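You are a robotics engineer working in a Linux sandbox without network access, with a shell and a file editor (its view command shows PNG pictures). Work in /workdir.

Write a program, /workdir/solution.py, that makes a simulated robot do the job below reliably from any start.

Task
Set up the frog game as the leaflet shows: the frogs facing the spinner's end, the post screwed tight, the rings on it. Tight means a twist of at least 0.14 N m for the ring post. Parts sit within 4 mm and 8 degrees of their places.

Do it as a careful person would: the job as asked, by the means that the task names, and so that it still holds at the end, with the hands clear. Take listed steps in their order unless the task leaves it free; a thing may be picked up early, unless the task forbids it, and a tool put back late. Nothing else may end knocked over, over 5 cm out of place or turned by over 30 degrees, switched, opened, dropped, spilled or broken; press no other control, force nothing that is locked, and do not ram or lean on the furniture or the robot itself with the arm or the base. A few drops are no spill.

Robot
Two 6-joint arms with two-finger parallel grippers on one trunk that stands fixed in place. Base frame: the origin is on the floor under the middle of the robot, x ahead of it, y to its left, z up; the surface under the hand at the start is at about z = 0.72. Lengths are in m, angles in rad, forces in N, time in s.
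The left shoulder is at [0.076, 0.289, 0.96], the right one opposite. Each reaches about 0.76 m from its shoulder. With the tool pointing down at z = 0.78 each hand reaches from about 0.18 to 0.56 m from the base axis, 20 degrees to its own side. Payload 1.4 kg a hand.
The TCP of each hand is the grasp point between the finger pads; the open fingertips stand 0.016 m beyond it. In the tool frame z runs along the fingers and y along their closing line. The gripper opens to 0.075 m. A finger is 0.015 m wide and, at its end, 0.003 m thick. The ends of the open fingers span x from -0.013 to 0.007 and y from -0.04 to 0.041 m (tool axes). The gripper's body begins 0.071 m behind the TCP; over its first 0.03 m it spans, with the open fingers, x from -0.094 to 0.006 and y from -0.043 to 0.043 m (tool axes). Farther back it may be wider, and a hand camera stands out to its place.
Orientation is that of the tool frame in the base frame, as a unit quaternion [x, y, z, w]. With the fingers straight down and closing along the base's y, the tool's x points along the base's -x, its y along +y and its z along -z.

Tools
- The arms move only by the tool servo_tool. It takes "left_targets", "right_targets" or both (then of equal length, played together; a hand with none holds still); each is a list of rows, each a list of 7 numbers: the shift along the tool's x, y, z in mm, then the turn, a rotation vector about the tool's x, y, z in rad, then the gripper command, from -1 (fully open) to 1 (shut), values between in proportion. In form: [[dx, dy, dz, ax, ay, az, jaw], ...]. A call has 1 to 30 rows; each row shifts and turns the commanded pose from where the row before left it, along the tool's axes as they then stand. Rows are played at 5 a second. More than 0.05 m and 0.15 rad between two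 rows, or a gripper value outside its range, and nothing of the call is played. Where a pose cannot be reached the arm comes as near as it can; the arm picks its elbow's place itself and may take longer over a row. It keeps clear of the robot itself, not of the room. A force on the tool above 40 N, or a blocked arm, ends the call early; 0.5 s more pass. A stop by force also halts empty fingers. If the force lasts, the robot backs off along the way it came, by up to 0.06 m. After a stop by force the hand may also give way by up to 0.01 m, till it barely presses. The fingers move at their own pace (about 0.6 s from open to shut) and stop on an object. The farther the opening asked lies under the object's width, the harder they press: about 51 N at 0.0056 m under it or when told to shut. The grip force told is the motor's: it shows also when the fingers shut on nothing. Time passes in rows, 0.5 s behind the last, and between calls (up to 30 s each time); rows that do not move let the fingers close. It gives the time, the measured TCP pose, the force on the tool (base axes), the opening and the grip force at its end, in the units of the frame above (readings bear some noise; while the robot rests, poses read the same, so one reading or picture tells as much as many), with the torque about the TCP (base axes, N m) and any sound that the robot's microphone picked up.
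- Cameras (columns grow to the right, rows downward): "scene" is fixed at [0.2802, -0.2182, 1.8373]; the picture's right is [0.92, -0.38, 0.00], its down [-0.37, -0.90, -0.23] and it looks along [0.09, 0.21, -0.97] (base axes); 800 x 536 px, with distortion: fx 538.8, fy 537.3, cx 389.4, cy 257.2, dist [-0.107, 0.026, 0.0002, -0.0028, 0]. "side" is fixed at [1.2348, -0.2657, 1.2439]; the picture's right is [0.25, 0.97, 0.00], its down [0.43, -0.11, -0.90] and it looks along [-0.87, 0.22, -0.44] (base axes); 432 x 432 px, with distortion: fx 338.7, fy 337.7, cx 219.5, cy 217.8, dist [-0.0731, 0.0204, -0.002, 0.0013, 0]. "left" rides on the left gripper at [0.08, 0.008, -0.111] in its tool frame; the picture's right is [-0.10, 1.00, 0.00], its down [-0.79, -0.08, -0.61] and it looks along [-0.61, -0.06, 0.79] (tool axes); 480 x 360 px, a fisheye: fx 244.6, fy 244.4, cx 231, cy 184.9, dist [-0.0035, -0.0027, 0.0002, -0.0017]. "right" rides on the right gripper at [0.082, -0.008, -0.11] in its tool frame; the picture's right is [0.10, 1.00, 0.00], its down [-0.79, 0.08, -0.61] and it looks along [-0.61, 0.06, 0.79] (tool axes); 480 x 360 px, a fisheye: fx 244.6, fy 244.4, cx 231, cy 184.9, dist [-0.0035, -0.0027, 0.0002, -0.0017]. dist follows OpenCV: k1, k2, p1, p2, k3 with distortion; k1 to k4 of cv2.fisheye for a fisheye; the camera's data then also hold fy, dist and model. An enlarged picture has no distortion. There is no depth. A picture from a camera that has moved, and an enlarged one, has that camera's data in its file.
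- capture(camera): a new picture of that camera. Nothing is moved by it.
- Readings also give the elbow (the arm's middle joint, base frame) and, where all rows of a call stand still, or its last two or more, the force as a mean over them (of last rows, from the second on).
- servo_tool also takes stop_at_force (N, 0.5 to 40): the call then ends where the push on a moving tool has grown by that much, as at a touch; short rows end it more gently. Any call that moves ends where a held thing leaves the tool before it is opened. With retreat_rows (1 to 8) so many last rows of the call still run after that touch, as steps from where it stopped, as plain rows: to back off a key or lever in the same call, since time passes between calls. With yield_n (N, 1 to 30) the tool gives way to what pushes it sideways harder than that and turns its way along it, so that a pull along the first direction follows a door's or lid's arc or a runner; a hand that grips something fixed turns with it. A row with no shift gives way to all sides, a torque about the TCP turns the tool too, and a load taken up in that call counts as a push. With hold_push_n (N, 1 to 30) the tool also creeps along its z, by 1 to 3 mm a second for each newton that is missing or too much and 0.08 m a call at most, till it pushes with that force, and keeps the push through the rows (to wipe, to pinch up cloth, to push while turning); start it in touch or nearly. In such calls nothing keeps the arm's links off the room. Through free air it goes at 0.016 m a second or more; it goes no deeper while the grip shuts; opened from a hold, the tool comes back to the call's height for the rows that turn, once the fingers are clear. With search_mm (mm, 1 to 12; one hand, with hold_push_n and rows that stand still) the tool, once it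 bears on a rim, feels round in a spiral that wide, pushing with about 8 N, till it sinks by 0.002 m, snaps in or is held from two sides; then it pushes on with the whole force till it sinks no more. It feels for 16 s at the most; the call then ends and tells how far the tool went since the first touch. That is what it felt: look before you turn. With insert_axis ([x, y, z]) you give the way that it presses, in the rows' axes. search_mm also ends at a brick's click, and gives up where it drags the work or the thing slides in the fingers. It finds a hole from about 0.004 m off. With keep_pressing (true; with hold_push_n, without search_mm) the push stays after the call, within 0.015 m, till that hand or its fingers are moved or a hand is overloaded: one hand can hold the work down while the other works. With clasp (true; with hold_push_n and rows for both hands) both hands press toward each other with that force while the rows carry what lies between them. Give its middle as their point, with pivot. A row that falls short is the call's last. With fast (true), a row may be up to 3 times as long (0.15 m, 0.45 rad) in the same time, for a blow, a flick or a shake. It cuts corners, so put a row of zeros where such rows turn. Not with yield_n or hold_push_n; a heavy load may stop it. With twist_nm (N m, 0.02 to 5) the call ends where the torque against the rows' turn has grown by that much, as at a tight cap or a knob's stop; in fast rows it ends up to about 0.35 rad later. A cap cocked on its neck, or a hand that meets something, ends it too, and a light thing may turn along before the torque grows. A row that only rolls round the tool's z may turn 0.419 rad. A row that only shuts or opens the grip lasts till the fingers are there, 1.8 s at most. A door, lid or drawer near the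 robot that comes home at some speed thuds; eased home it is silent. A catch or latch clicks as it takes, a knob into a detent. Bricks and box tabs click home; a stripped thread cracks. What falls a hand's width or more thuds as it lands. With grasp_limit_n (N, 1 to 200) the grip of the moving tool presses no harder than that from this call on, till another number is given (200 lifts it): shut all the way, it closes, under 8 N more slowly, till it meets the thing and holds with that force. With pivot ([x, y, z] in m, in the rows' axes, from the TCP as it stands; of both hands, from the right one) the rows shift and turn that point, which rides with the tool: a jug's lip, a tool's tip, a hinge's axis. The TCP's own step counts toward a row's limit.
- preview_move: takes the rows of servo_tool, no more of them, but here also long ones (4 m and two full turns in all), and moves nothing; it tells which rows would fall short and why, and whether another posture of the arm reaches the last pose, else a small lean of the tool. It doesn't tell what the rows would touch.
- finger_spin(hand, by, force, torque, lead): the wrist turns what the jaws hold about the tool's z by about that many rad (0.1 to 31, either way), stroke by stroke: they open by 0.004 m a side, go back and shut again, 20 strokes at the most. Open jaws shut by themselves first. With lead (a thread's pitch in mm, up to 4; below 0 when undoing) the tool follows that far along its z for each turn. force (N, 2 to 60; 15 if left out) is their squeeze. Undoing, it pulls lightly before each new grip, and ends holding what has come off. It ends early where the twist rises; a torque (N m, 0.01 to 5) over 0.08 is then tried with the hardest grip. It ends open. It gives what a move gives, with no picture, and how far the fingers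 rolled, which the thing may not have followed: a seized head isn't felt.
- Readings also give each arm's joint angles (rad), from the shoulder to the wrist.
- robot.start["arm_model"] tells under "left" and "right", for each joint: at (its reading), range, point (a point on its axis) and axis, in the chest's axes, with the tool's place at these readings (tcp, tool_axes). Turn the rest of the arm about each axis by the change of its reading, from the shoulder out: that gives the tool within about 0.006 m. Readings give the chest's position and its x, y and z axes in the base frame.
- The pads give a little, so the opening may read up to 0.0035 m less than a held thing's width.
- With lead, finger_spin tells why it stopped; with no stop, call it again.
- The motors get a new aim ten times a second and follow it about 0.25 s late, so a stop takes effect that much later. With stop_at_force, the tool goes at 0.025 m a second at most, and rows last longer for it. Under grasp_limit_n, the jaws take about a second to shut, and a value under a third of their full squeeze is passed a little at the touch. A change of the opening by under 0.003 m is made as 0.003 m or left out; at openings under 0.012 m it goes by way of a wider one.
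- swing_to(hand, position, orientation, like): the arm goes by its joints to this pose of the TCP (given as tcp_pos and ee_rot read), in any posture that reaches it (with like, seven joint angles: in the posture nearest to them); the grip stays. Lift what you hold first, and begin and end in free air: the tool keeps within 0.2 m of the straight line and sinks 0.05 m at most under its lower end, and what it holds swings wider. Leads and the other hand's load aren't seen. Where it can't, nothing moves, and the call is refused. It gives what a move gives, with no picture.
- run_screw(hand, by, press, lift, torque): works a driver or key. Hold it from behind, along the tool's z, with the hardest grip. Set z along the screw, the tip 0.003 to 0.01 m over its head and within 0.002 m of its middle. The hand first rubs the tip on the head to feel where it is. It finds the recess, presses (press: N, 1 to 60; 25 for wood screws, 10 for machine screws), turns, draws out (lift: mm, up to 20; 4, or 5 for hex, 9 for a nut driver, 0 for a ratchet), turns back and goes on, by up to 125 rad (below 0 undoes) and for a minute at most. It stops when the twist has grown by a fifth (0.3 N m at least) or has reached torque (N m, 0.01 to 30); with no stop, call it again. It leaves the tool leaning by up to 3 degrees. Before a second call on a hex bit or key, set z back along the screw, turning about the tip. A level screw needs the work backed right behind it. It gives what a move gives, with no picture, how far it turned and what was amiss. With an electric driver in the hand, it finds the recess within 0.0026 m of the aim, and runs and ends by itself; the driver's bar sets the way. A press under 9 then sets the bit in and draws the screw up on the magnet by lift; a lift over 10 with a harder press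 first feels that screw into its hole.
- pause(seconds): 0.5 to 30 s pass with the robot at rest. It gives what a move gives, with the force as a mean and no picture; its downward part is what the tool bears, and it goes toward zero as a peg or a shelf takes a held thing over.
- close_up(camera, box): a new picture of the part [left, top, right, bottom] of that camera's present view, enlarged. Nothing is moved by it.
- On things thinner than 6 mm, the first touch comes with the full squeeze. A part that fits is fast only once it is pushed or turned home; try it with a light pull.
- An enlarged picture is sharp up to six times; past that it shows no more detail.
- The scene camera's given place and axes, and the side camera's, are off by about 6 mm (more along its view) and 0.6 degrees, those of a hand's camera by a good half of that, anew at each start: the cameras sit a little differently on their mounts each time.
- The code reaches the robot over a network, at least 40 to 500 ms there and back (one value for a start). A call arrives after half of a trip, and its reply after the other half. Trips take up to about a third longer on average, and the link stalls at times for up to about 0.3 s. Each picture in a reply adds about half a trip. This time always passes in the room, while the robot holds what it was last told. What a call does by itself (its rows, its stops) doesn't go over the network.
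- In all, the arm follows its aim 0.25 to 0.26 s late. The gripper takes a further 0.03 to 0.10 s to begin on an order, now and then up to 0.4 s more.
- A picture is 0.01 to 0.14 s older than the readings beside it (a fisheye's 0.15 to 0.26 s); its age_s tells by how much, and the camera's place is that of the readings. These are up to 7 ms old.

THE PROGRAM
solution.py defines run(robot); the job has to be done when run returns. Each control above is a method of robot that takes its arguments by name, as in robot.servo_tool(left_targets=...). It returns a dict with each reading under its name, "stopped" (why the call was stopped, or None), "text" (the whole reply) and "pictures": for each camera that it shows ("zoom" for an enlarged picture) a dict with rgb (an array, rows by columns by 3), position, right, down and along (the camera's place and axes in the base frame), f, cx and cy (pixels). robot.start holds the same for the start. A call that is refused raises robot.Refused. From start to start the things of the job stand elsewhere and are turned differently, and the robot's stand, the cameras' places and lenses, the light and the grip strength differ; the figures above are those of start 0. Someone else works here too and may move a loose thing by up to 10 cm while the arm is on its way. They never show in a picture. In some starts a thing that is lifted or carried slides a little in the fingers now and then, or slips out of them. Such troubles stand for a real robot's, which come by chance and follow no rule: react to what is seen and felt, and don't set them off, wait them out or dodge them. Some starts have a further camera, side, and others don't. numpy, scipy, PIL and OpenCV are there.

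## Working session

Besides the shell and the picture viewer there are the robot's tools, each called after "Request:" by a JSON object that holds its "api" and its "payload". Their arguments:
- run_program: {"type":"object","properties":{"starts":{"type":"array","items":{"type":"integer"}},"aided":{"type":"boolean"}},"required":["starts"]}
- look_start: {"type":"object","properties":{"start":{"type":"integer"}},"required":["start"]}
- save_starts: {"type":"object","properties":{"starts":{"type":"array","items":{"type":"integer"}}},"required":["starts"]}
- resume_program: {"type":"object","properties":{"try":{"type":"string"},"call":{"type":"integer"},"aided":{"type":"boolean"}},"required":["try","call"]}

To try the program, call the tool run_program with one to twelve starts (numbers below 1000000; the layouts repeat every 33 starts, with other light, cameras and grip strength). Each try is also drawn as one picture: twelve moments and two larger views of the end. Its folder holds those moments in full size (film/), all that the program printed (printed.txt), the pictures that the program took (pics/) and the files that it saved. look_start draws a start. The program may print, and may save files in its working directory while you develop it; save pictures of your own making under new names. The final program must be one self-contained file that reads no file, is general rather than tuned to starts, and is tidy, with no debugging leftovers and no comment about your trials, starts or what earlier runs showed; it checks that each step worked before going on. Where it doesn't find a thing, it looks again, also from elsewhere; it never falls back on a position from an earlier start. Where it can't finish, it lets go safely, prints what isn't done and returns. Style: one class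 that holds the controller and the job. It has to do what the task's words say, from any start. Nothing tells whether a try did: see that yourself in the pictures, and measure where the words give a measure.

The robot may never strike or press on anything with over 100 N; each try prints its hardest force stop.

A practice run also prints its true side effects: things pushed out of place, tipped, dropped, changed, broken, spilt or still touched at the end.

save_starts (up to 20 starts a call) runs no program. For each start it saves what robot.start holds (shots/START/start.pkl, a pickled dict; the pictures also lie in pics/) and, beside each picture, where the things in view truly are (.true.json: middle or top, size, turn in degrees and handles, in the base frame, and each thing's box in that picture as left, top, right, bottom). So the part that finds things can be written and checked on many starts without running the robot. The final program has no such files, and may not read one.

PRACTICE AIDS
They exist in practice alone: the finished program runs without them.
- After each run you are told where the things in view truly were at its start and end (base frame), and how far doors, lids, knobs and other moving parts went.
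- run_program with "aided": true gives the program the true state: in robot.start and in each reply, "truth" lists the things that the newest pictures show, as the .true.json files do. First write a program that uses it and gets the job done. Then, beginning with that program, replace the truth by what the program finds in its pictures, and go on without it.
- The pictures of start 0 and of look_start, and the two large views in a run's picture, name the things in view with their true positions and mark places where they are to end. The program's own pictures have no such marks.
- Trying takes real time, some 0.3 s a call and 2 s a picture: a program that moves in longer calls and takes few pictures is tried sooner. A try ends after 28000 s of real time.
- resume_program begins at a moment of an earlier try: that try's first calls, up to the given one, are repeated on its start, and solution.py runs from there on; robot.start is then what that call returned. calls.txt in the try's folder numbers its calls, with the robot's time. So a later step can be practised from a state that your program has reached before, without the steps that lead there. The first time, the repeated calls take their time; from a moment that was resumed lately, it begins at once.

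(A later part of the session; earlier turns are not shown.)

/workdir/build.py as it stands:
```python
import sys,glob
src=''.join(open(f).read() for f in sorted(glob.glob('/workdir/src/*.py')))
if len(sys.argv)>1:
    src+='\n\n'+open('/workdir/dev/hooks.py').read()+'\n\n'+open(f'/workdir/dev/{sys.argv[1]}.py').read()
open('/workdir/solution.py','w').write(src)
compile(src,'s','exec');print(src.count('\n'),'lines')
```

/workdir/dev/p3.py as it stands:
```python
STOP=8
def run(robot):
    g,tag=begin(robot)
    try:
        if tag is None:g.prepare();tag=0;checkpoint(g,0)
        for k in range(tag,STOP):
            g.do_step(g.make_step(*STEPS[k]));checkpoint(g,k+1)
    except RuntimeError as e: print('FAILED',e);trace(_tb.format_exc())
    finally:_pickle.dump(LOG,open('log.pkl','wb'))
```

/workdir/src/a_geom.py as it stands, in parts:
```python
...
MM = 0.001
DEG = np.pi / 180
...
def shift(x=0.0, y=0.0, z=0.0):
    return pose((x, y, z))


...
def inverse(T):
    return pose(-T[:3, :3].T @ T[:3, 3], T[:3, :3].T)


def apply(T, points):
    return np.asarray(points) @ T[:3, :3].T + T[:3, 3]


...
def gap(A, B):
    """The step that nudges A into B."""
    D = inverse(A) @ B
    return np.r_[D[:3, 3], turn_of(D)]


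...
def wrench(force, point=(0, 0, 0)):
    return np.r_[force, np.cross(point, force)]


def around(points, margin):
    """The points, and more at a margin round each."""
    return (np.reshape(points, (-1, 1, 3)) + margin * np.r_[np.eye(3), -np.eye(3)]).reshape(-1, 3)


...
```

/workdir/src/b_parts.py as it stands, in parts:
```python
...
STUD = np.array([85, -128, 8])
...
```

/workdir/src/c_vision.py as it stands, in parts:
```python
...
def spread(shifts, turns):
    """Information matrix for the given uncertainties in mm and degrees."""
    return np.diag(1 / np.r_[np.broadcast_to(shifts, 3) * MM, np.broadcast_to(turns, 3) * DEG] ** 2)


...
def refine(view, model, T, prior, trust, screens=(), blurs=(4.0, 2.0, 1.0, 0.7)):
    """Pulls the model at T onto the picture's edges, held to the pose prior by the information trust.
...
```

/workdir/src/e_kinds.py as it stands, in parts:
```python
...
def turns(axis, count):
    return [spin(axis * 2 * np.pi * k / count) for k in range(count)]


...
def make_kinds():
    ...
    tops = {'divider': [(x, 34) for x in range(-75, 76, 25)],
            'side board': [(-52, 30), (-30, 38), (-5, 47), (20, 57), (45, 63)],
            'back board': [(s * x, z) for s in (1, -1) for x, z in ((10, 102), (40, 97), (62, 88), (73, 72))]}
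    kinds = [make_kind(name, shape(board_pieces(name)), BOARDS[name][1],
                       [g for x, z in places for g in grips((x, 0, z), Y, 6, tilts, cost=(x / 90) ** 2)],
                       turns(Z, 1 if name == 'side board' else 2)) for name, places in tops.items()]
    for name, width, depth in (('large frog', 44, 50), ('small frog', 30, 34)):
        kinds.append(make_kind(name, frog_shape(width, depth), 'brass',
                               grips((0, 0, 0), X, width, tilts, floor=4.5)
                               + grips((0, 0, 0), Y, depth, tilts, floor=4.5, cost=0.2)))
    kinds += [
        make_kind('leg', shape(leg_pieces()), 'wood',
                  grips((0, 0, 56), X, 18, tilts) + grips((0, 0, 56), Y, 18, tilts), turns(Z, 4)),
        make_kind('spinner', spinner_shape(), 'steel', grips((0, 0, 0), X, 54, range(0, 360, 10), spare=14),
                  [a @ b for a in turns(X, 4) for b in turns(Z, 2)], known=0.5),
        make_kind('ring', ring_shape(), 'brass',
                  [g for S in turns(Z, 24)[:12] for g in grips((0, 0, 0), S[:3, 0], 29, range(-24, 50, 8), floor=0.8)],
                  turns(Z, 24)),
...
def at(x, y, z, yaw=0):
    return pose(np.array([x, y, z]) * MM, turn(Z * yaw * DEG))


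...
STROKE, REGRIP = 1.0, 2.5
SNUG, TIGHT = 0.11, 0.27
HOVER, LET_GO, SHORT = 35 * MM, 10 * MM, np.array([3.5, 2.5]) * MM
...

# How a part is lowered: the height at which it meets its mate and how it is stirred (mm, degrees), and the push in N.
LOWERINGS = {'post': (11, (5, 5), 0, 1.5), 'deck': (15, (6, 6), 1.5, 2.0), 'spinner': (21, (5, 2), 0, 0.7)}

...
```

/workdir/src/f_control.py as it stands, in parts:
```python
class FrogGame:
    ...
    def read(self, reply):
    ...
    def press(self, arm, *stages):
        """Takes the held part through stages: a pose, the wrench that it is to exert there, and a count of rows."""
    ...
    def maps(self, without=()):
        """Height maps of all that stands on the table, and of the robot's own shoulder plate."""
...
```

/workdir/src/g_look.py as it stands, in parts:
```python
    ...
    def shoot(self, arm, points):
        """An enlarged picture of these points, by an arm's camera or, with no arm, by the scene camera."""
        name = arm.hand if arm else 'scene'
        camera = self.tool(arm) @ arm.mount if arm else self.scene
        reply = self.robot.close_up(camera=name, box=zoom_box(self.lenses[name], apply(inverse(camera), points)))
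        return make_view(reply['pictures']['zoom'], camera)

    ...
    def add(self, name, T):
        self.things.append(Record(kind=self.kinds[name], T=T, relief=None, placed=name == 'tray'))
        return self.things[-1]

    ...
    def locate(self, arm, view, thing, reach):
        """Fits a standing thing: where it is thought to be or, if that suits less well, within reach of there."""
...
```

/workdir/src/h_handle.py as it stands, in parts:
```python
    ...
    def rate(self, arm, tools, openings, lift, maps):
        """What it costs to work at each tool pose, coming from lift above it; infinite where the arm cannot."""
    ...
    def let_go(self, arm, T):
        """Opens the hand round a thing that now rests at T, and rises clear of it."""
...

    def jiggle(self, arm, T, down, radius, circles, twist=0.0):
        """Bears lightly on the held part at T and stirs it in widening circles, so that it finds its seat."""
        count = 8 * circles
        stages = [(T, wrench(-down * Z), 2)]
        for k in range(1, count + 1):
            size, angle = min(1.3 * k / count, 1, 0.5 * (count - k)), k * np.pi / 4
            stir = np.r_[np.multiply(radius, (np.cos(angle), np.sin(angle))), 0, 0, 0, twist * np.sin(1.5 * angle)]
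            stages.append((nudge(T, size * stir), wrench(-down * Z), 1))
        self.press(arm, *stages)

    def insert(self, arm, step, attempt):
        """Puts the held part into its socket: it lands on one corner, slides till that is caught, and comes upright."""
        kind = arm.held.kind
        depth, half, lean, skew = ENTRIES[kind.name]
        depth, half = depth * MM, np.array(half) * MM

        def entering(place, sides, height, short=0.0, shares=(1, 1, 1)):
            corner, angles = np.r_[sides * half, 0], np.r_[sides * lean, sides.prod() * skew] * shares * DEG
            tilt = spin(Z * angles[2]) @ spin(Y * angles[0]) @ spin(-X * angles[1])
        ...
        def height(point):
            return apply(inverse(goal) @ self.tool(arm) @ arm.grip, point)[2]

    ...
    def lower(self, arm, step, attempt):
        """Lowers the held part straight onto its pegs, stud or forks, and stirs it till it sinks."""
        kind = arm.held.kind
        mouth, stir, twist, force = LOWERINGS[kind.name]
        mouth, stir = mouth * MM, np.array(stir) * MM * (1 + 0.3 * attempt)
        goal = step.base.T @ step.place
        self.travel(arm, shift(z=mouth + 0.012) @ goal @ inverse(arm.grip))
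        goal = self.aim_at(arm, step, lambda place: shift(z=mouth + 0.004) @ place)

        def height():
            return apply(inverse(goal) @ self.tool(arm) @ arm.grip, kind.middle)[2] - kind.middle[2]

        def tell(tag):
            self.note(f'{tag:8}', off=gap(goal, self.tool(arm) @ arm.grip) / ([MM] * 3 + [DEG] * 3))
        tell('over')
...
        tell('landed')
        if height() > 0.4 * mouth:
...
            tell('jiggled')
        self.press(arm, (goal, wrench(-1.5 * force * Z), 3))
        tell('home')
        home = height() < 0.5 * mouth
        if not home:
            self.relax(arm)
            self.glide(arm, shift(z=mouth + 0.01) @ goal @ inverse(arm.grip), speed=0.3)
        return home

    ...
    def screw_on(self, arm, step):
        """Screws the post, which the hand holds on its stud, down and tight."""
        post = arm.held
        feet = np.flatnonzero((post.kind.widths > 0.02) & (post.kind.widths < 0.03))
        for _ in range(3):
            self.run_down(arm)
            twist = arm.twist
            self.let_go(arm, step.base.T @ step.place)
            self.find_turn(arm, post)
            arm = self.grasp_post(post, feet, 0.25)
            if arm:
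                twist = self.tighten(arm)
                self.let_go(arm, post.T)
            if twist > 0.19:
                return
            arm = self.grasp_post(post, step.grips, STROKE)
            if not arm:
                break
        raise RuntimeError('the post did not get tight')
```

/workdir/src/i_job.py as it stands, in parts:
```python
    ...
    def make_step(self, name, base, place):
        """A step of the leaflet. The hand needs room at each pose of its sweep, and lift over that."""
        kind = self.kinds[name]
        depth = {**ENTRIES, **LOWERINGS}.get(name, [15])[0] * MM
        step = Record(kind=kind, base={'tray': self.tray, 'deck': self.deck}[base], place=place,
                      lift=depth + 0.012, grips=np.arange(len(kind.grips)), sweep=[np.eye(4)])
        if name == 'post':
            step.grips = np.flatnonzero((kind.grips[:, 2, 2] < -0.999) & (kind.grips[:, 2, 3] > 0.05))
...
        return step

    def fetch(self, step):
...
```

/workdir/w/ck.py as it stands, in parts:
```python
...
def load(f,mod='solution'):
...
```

```bash
cd /workdir && python3 - <<'EOF'
import pickle
L=pickle.load(open('runs/036_start0/log.pkl','rb'))
keys=set()
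for e in L:
    for l in e['reply']['text'].split('\n'):
        if not l.startswith(('left_','right_','chest','clock')):keys.add((e['n'] if 'sound' in l or 'hear' in l else 0,l[:110]))
print(*sorted(keys)[:30],sep='\n')
for e in L:
    if 396<e['n']<404:
        r=e['reply']
        if 'right_moment' in r:print(e['n'],r['right_moment'],r['right_contact_force'],r['right_joint angles'][-1],e['arms']['right']['aim'][5].round(3),e['arms']['right']['slack'][5].round(4))
EOF
python3 - <<'EOF'
p='/workdir/src/e_kinds.py';s=open(p).read()
s=s.replace("tilts, floor=4.5)","tilts, floor=6.8)").replace("tilts, floor=4.5, cost=0.2)","tilts, floor=6.8, cost=0.2)")
s=s.replace("""# How a part is lowered: the height at which it meets its mate and how it is stirred (mm, degrees), and the push in N.
LOWERINGS = {'post': (11, (5, 5), 0, 1.5), 'deck': (15, (6, 6), 1.5, 2.0), 'spinner': (21, (5, 2), 0, 0.7)}""",
"""# How a part is lowered: the height in mm at which it meets its mate, the push in N, and the stir along x and y.
LOWERINGS = {'post': (11, 1.3, (1.3, 1.3)), 'deck': (15, 1.6, (1.6, 1.6)), 'spinner': (21, 0.7, (0.9, 0.4)),
             'ring': (16, 0.7, (0.7, 0.7))}""")
s=s.replace("SNUG, TIGHT = 0.11, 0.27","SNUG, TIGHT = 0.125, 0.25")
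open(p,'w').write(s)
p='/workdir/src/h_handle.py';s=open(p).read()
a=s.index("    def jiggle(");b=s.index("    def insert(")
s=s[:a]+'''    def jiggle(self, arm, T, down, stir):
        """Bears lightly on the held part at T and stirs it ever harder, so that it finds its seat."""
        sizes, angles = np.r_[np.linspace(0.3, 1, 26), 0.5, 0], np.arange(28) * np.pi / 4
        self.press(arm, *[(T, wrench(np.r_[size * np.multiply(stir, (np.cos(angle), np.sin(angle))), -down]), 1)
                          for size, angle in zip(sizes, angles)])

'''+s[b:]
s=s.replace("""        mouth, stir, twist, force = LOWERINGS[kind.name]
        mouth, stir = mouth * MM, np.array(stir) * MM * (1 + 0.3 * attempt)
""","""        mouth, force, stir = LOWERINGS[kind.name]
        mouth, stir = mouth * MM, np.array(stir) * (1 + 0.15 * attempt)
""")
s=s.replace("self.jiggle(arm, goal @ shift(z=mouth / 3), force, stir, 3, twist * DEG)","self.jiggle(arm, goal @ shift(z=0.7 * mouth), force, stir)")
s=s.replace("""        self.press(arm, (goal @ shift(z=mouth - 0.004), np.zeros(6), 3), (goal @ shift(z=mouth / 3), wrench(-force * Z), 3))
""","""        self.press(arm, (goal @ shift(z=mouth - 0.005), np.zeros(6), 4), (goal @ shift(z=mouth / 3), wrench(-force / 2 * Z), 3))
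""")
s=s.replace("if height() > 0.4 * mouth:","if height() > 0.55 * mouth:")
s+='''
    def lower_ring(self, arm, step):
        """Takes the held ring, which is on the post, as far down as there is room for the hand."""
        goal = step.base.T @ step.place
        heights = np.arange(0, (step.seat - step.place)[2, 3], -2 * MM)
        tools = np.array([shift(z=z) @ goal @ inverse(arm.grip) for z in heights])
        costs = self.rate(arm, tools, np.full(len(tools), arm.held_width + LET_GO), 0.0, self.maps())
        lowest = max(np.argmax(np.r_[costs, np.inf] > costs[0] + 1.5) - 1, 0)
        self.note('ring', down=heights[lowest] / MM, left=(heights[lowest] - heights[-1]) / MM)
        self.press(arm, (shift(z=heights[lowest]) @ goal, np.zeros(6), 2 + lowest // 3))

    def inspect(self, arm, thing, step):
        """Looks whether a part that was put in sits at its place."""
        kind, base = thing.kind, step.base
        corners = apply(thing.T, kind.model.corners)
        view = self.shoot(arm, np.r_[corners, around(apply(thing.T, (0, 0, 0)), 0.06)])
        fit = self.locate(arm, view, base, 0.015)
        seat = fit.T @ step.seat
        screens = self.screens(arm, [thing])
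        guesses = [seat @ S for S in (turns(X, 24)[:6] if kind.name == 'spinner' else [np.eye(4)])]
        for name, trust, blurs in (('tight', spread(0.5, (0.5, 0.5, 0.5)), (2.5, 1.4, 0.8)), ('free', spread(4, 5), (10, 6, 4, 2.5, 1.4, 0.8))):
            fit = max((refine(view, kind.model, T, T, trust, screens, blurs) for T in guesses), key=lambda f: f.support)
            self.note('inspect ' + name, view, kind.model, fit, screens, off=gap(seat, fit.T) / ([MM] * 3 + [DEG] * 3))
'''
open(p,'w').write(s)
p='/workdir/src/i_job.py';s=open(p).read()
s=s.replace("place=place,\n","place=place, seat=place,\n")
s=s.replace("""        return step
""","""        if name == 'ring':
            step.place = at(*STUD + Z * 47)
        return step
""",1)
s=s.replace("""            self.let_go(arm, step.base.T @ step.place)
        thing.placed = True
""","""            if step.kind.name == 'ring':
                self.lower_ring(arm, step)
            self.let_go(arm, step.base.T @ step.seat)
        thing.placed = True
        if step.kind.name != 'post':
            self.inspect(arm, thing, step)
""")
open(p,'w').write(s)
EOF
sed -i 's/STOP=8/STOP=19/' dev/p3.py; python3 build.py p3; python3 w/plan.py "range(8,19)"
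```

```text
(0, '0.79 times; it has an f, cx and cy of its own')
(0, '1.21 times; it has an f, cx and cy of its own')
(0, '1.25 times; it has an f, cx and cy of its own')
(0, '3.30 times; it has an f, cx and cy of its own')
(0, '3.46 times; it has an f, cx and cy of its own')
(0, '4.04 times; it has an f, cx and cy of its own')
(0, '4.54 times; it has an f, cx and cy of its own')
(0, '5.27 times; it has an f, cx and cy of its own')
(0, '5.57 times; it has an f, cx and cy of its own')
(0, '5.73 times; it has an f, cx and cy of its own')
(0, "left joints allow a turn about the tool's z of: [0.0, -4.014]")
(0, "left joints allow a turn about the tool's z of: [0.175, -4.014]")
(0, "left joints allow a turn about the tool's z of: [0.524, -3.665]")
(0, "left joints allow a turn about the tool's z of: [0.873, -0.524]")
(0, "left joints allow a turn about the tool's z of: [1.047, -0.873]")
(0, "left joints allow a turn about the tool's z of: [1.222, -2.967]")
(0, "left joints allow a turn about the tool's z of: [1.745, -0.698]")
(0, "left joints allow a turn about the tool's z of: [1.745, -2.443]")
(0, "left joints allow a turn about the tool's z of: [1.92, -0.698]")
(0, "left joints allow a turn about the tool's z of: [1.92, -2.269]")
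(0, "left joints allow a turn about the tool's z of: [1.92, -2.443]")
(0, "left joints allow a turn about the tool's z of: [2.094, -2.269]")
(0, "left joints allow a turn about the tool's z of: [2.793, -1.396]")
(0, "left joints allow a turn about the tool's z of: [3.316, -0.873]")
(0, "right joints allow a turn about the tool's z of: [2.094, -2.269]")
(0, "right joints allow a turn about the tool's z of: [2.269, -1.92]")
(0, "right joints allow a turn about the tool's z of: [3.142, -1.047]")
(0, "right joints allow a turn about the tool's z of: [3.316, -0.873]")
397 [-0.02, 0.02, 0.0] [0.6, 1.3, 1.4] -1.082 1.083 0.003
398 [0.01, -0.01, -0.01] [-0.4, 0.2, 0.8] -1.084 1.083 0.003
399 [0.1, -0.12, 0.26] [-1.7, -2.6, -0.5] -1.061 1.045 -0.003
400 [0.12, -0.15, 0.22] [-1.4, -3.4, -0.3] -1.03 1.009 -0.003
401 [0.1, -0.14, 0.26] [-1.2, -2.5, -0.4] -0.995 0.972 -0.003
402 [0.14, -0.18, 0.46] [-0.9, -3.4, 0.0] -0.969 0.936 -0.003
403 [0.03, 0.0, -0.01] [-0.3, 0.0, -0.1] -0.972 0.969 0.0
1931 lines
0 2s la:r6/26 sm:r3/42 sm:r5/2>r2/18 sp:r2/10 ba:r3/58 si:r2/34 si:r1/18 ri:r1/16 ri:r4/24
1 2s la:r5/26 sm:l4/10 sm:r3/18 sp:r2/20 ba:r3/58 si:r3/50 si:r1/26 ri:r1/8 ri:r3/8 ri:r3/8
2 3s sm:r6/26>l2/34 sp:l2/20 ba:r6/74 si:r7/66 si:r2/34 ri:r1/8 ri:r3/8 ri:r3/8 ri:r4/8
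3 2s la:r2/42 sm:l3/6 sm:l5/42 sp:r2/30 ba:r3/50 si:l4/58 si:r1/18 ri:r2/0 ri:r3/0 ri:r3/0
4 4s la:r3/50 sm:r6/2>l3/42 sm:r7/26>l3/42 sp:r3/40 ba:r5/74 si:r6/66 si:r2/34 ri:r1/8 ri:r3/8 ri:r3/8 ri:r3/8
5 3s la:r6/26>l2/26 sm:r6/18>l2/26 sm:r6/6>l3/42 sp:r4/50 ba:[lr] si:l3/50 si:r2/42 ri:r1/16 ri:l3/16 ri:r4/24
6 2s la:r2/50 sm:l4/42 sm:[LR] sp:r2/20 ba:r5/74 si:r3/42 si:r2/26 ri:r2/32 ri:r4/16 ri:r4/24
7 3s la:l2/26 sm:l3/34 sm:r6/10>l2/34 sp:[LR] ba:[lr] si:l4/58 si:r2/42 ri:r2/16 ri:r4/8 ri:r4/8 ri:r4/8
8 2s la:r3/42 sm:l2/26 sm:r5/2>l2/26 sp:r3/30 ba:r4/66 si:l3/50 si:r1/18 ri:r1/8 ri:r3/8 ri:r4/8
9 2s la:[LR] sm:r6/2>r2/34 sm:r2/18 sp:r2/20 ba:r3/58 si:r2/34 si:r1/18 ri:r1/8 ri:r3/16 ri:r4/24
10 2s la:r6/14>r2/42 sm:l3/42 sm:r2/34 sp:r3/40 ba:r6/74 si:r3/58 si:r2/26 ri:r1/24 ri:r4/8 ri:r4/32
11 2s la:r6/18>r2/50 sm:r5/50 sm:r3/42 sp:r3/40 ba:[r] si:r3/50 si:r2/42 ri:r2/40 ri:r3/16 ri:r4/16 ri:r4/24
```

```bash
cd /workdir && ls && wc -l src/*.py dev/*.py && cat dev/p3.py dev/hooks.py && cat src/i_job.py
```

```text
build.py
dev
old
pics
runs
shots
solution.py
src
start0
w
   260 src/a_geom.py
   161 src/b_parts.py
   278 src/c_vision.py
   100 src/d_arm.py
   166 src/e_kinds.py
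   205 src/f_control.py
   248 src/g_look.py
   377 src/h_handle.py
    61 src/i_job.py
    46 dev/base.py
     4 dev/core.py
    57 dev/fit.py
    62 dev/hooks.py
    27 dev/kin0.py
    25 dev/p1.py
    21 dev/p10.py
    16 dev/p11.py
    30 dev/p12.py
    18 dev/p13.py
    16 dev/p2.py
     9 dev/p3.py
    38 dev/p4.py
    25 dev/p5.py
    28 dev/p6.py
    28 dev/p7.py
    17 dev/p8.py
    20 dev/p9.py
    74 dev/pm.py
  2417 total
STOP=19
def run(robot):
    g,tag=begin(robot)
    try:
        if tag is None:g.prepare();tag=0;checkpoint(g,0)
        for k in range(tag,STOP):
            g.do_step(g.make_step(*STEPS[k]));checkpoint(g,k+1)
    except RuntimeError as e: print('FAILED',e);trace(_tb.format_exc())
    finally:_pickle.dump(LOG,open('log.pkl','wb'))
import pickle as _pickle, time as _time
np.set_printoptions(precision=2,suppress=True,linewidth=170)
LOG=[]
class Spy:
    def __init__(s,robot): s.r=robot; s.start=robot.start; s.Refused=robot.Refused; s.n=0; s.game=None; s.clock=robot.start.get('clock',0)
    def __getattr__(s,name):
        f=getattr(s.r,name)
        def g(**kw):
            r=f(**kw); s.n+=1; s.clock=r.get('clock',s.clock)
            LOG.append(dict(n=s.n,call=name,kw=kw,reply={k:v for k,v in r.items() if k!='pictures'},
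                 arms={a.hand:{k:getattr(a,k,None) for k in('aim','bias','slack','command','offsets','base','mount')} for a in s.game.arms} if s.game else None))
            return r
        return g
def _draw(view,model,T,screens=(),s=1.5,img=None,col=None):
    im=cv2.resize(view.rgb[...,::-1],None,fx=s,fy=s,interpolation=cv2.INTER_CUBIC) if img is None else img
    e=seen_edges(view,model,T,screens)
    for uv,n,k in zip(e.uv,e.normal,e.kind):
        q=(uv+0.5)*s-0.5;t=n[::-1]*[1,-1]*0.8
        cv2.line(im,tuple(np.round((q-t)*16).astype(int)),tuple(np.round((q+t)*16).astype(int)),col or ((255,0,255) if k else (255,255,0)),1,cv2.LINE_AA,4)
    return im
_trace=open('trace.txt','w')
def trace(*a):
    print(*a,file=_trace,flush=True)
def _note(self,tag,view=None,model=None,fit=None,screens=(),**more):
    n=self.robot.n
    text=' '.join(f'{k}={np.round(v,2) if isinstance(v,(float,np.ndarray)) else v}' for k,v in more.items())
    if fit is not None:text=f'sup={fit.support:.2f} n={fit.count} sh={fit.share:.2f} '+text
    trace(f"[{n} {self.reply['clock']:.0f}s] {tag} {text}")
    if view is not None:
        view.drawn=_draw(view,model,fit.T,screens,img=getattr(view,'drawn',None))
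        cv2.imwrite(f'v{n:04d}.jpg',view.drawn)
        _pickle.dump(dict(rgb=view.rgb,f=view.f,centre=view.centre,camera=view.camera,T=fit.T,things=[(t.kind.name,t.T) for t in self.things],
            arms={a.hand:(self.tool(a),a.width) for a in self.arms}),open(f'v{n:04d}.pkl','wb'))
FrogGame.note=_note
import glob as _glob, io as _io, os as _os, traceback as _tb
class _P(_pickle.Pickler):
    def persistent_id(s,o):
        return s.ids.get(id(o))
class _U(_pickle.Unpickler):
    def persistent_load(s,k): return s.kinds[k]
def checkpoint(g,tag):
    st={k:v for k,v in vars(g).items() if k not in('robot','kinds')};st['reply']={k:v for k,v in g.reply.items() if k!='pictures'}
    with open(f"ck_{g.robot.n:04d}_{tag}_{g.robot.clock:.2f}.pkl",'wb') as f:
        p=_P(f);p.ids={id(k):n for n,k in g.kinds.items()};p.dump((g.robot.n,tag,st))
    _pickle.dump(LOG,open('log.pkl','wb'));trace(f'== checkpoint {tag} call {g.robot.n} cpu {_time.process_time():.0f}')
def begin(robot):
    spy=Spy(robot);clock=robot.start.get('clock',0)
    if clock>0:
        s=_os.getcwd().split('_start')[-1].split('_')[0]
        f=min(sorted(_glob.glob(f'/workdir/runs/*_start{s}/ck_*.pkl'))[::-1],key=lambda f:abs(float(f[:-4].split('_')[-1])-clock))
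        assert abs(float(f[:-4].split('_')[-1])-clock)<4.0,(f,clock)
        g=FrogGame.__new__(FrogGame);g.robot=spy;g.kinds=make_kinds()
        u=_U(open(f,'rb'));u.kinds=g.kinds;spy.n,tag,st=u.load();vars(g).update(st);spy.game=g;trace('resumed',f);g.plate=relief(trunk_shape(),np.eye(4))
        for a in g.arms:a.push=getattr(a,'push',np.zeros(6))
        for t in g.things:t.relief=None
        if abs(g.tray.T[2,3]-TABLE)<0.001:
            for t in g.things:
                if t.placed:t.T=shift(z=0.002)@t.T
            for a in g.arms:a.base=shift(z=0.002)@a.base
        return g,tag
    g=FrogGame(spy);spy.game=g
    return g,None
    # ------------------------------------------------------------ the job

    def make_step(self, name, base, place):
        """A step of the leaflet. The hand needs room at each pose of its sweep, and lift over that."""
        kind = self.kinds[name]
        depth = {**ENTRIES, **LOWERINGS}.get(name, [15])[0] * MM
        step = Record(kind=kind, base={'tray': self.tray, 'deck': self.deck}[base], place=place, seat=place,
                      lift=depth + 0.012, grips=np.arange(len(kind.grips)), sweep=[np.eye(4)])
        if name == 'post':
            step.grips = np.flatnonzero((kind.grips[:, 2, 2] < -0.999) & (kind.grips[:, 2, 3] > 0.05))
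            step.sweep = [spin(-Z * angle) for angle in np.linspace(-0.1, STROKE, 4)]
        if name == 'ring':
            step.place = at(*STUD + Z * 47)
        return step

    def fetch(self, step):
        """Gets a part for a step into a hand, with a grip that serves at its place."""
        for _ in range(6):
            loose = [thing for thing in self.things if thing.kind is step.kind and not thing.placed]
            plan = min((self.plan(thing, step) for thing in loose), key=lambda plan: plan.cost)
            if not np.isfinite(plan.cost):
                raise RuntimeError(f'no way was found to take the {step.kind.name} to its place')
            self.note('plan ' + step.kind.name, hand=plan.arm.hand, cost=plan.cost, rest=plan.rest is not None,
                      tilt=np.degrees(np.arccos(-(plan.thing.T @ step.kind.grips[plan.grip])[2, 2])))
            if self.grasp(plan.arm, plan.thing, plan.grip):
                self.lift(plan.arm)
                if plan.rest is None:
                    plan.arm.grip = plan.arm.taken = plan.arm.grip @ inverse(plan.turn)
                    return plan.arm
                self.set_down(plan.arm, plan.rest)
        raise RuntimeError(f'the {step.kind.name} could not be taken')

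    def do_step(self, step):
        arm = self.fetch(step)
        thing = arm.held
        for attempt in range(4):
            if (self.insert if step.kind.name in ENTRIES else self.lower)(arm, step, attempt):
                break
        else:
            raise RuntimeError(f'the {step.kind.name} did not go in')
        if step.kind.name == 'post':
            self.screw_on(arm, step)
        else:
            if step.kind.name == 'ring':
                self.lower_ring(arm, step)
            self.let_go(arm, step.base.T @ step.seat)
        thing.placed = True
        if step.kind.name != 'post':
            self.inspect(arm, thing, step)

    def prepare(self):
        for arm in self.arms:
            self.park(arm)
        self.survey()
        focus = self.tray.T[:2, 3] - (0.05, 0.27)
        missing = self.search_scene(['ring'] * 4 + ['small frog'] * 2 + ['large frog', 'post', 'spinner'], focus)
        for arm in self.arms:
            self.calibrate(arm)
        self.search_by_hand(missing, focus)
        self.mark_mat()
```

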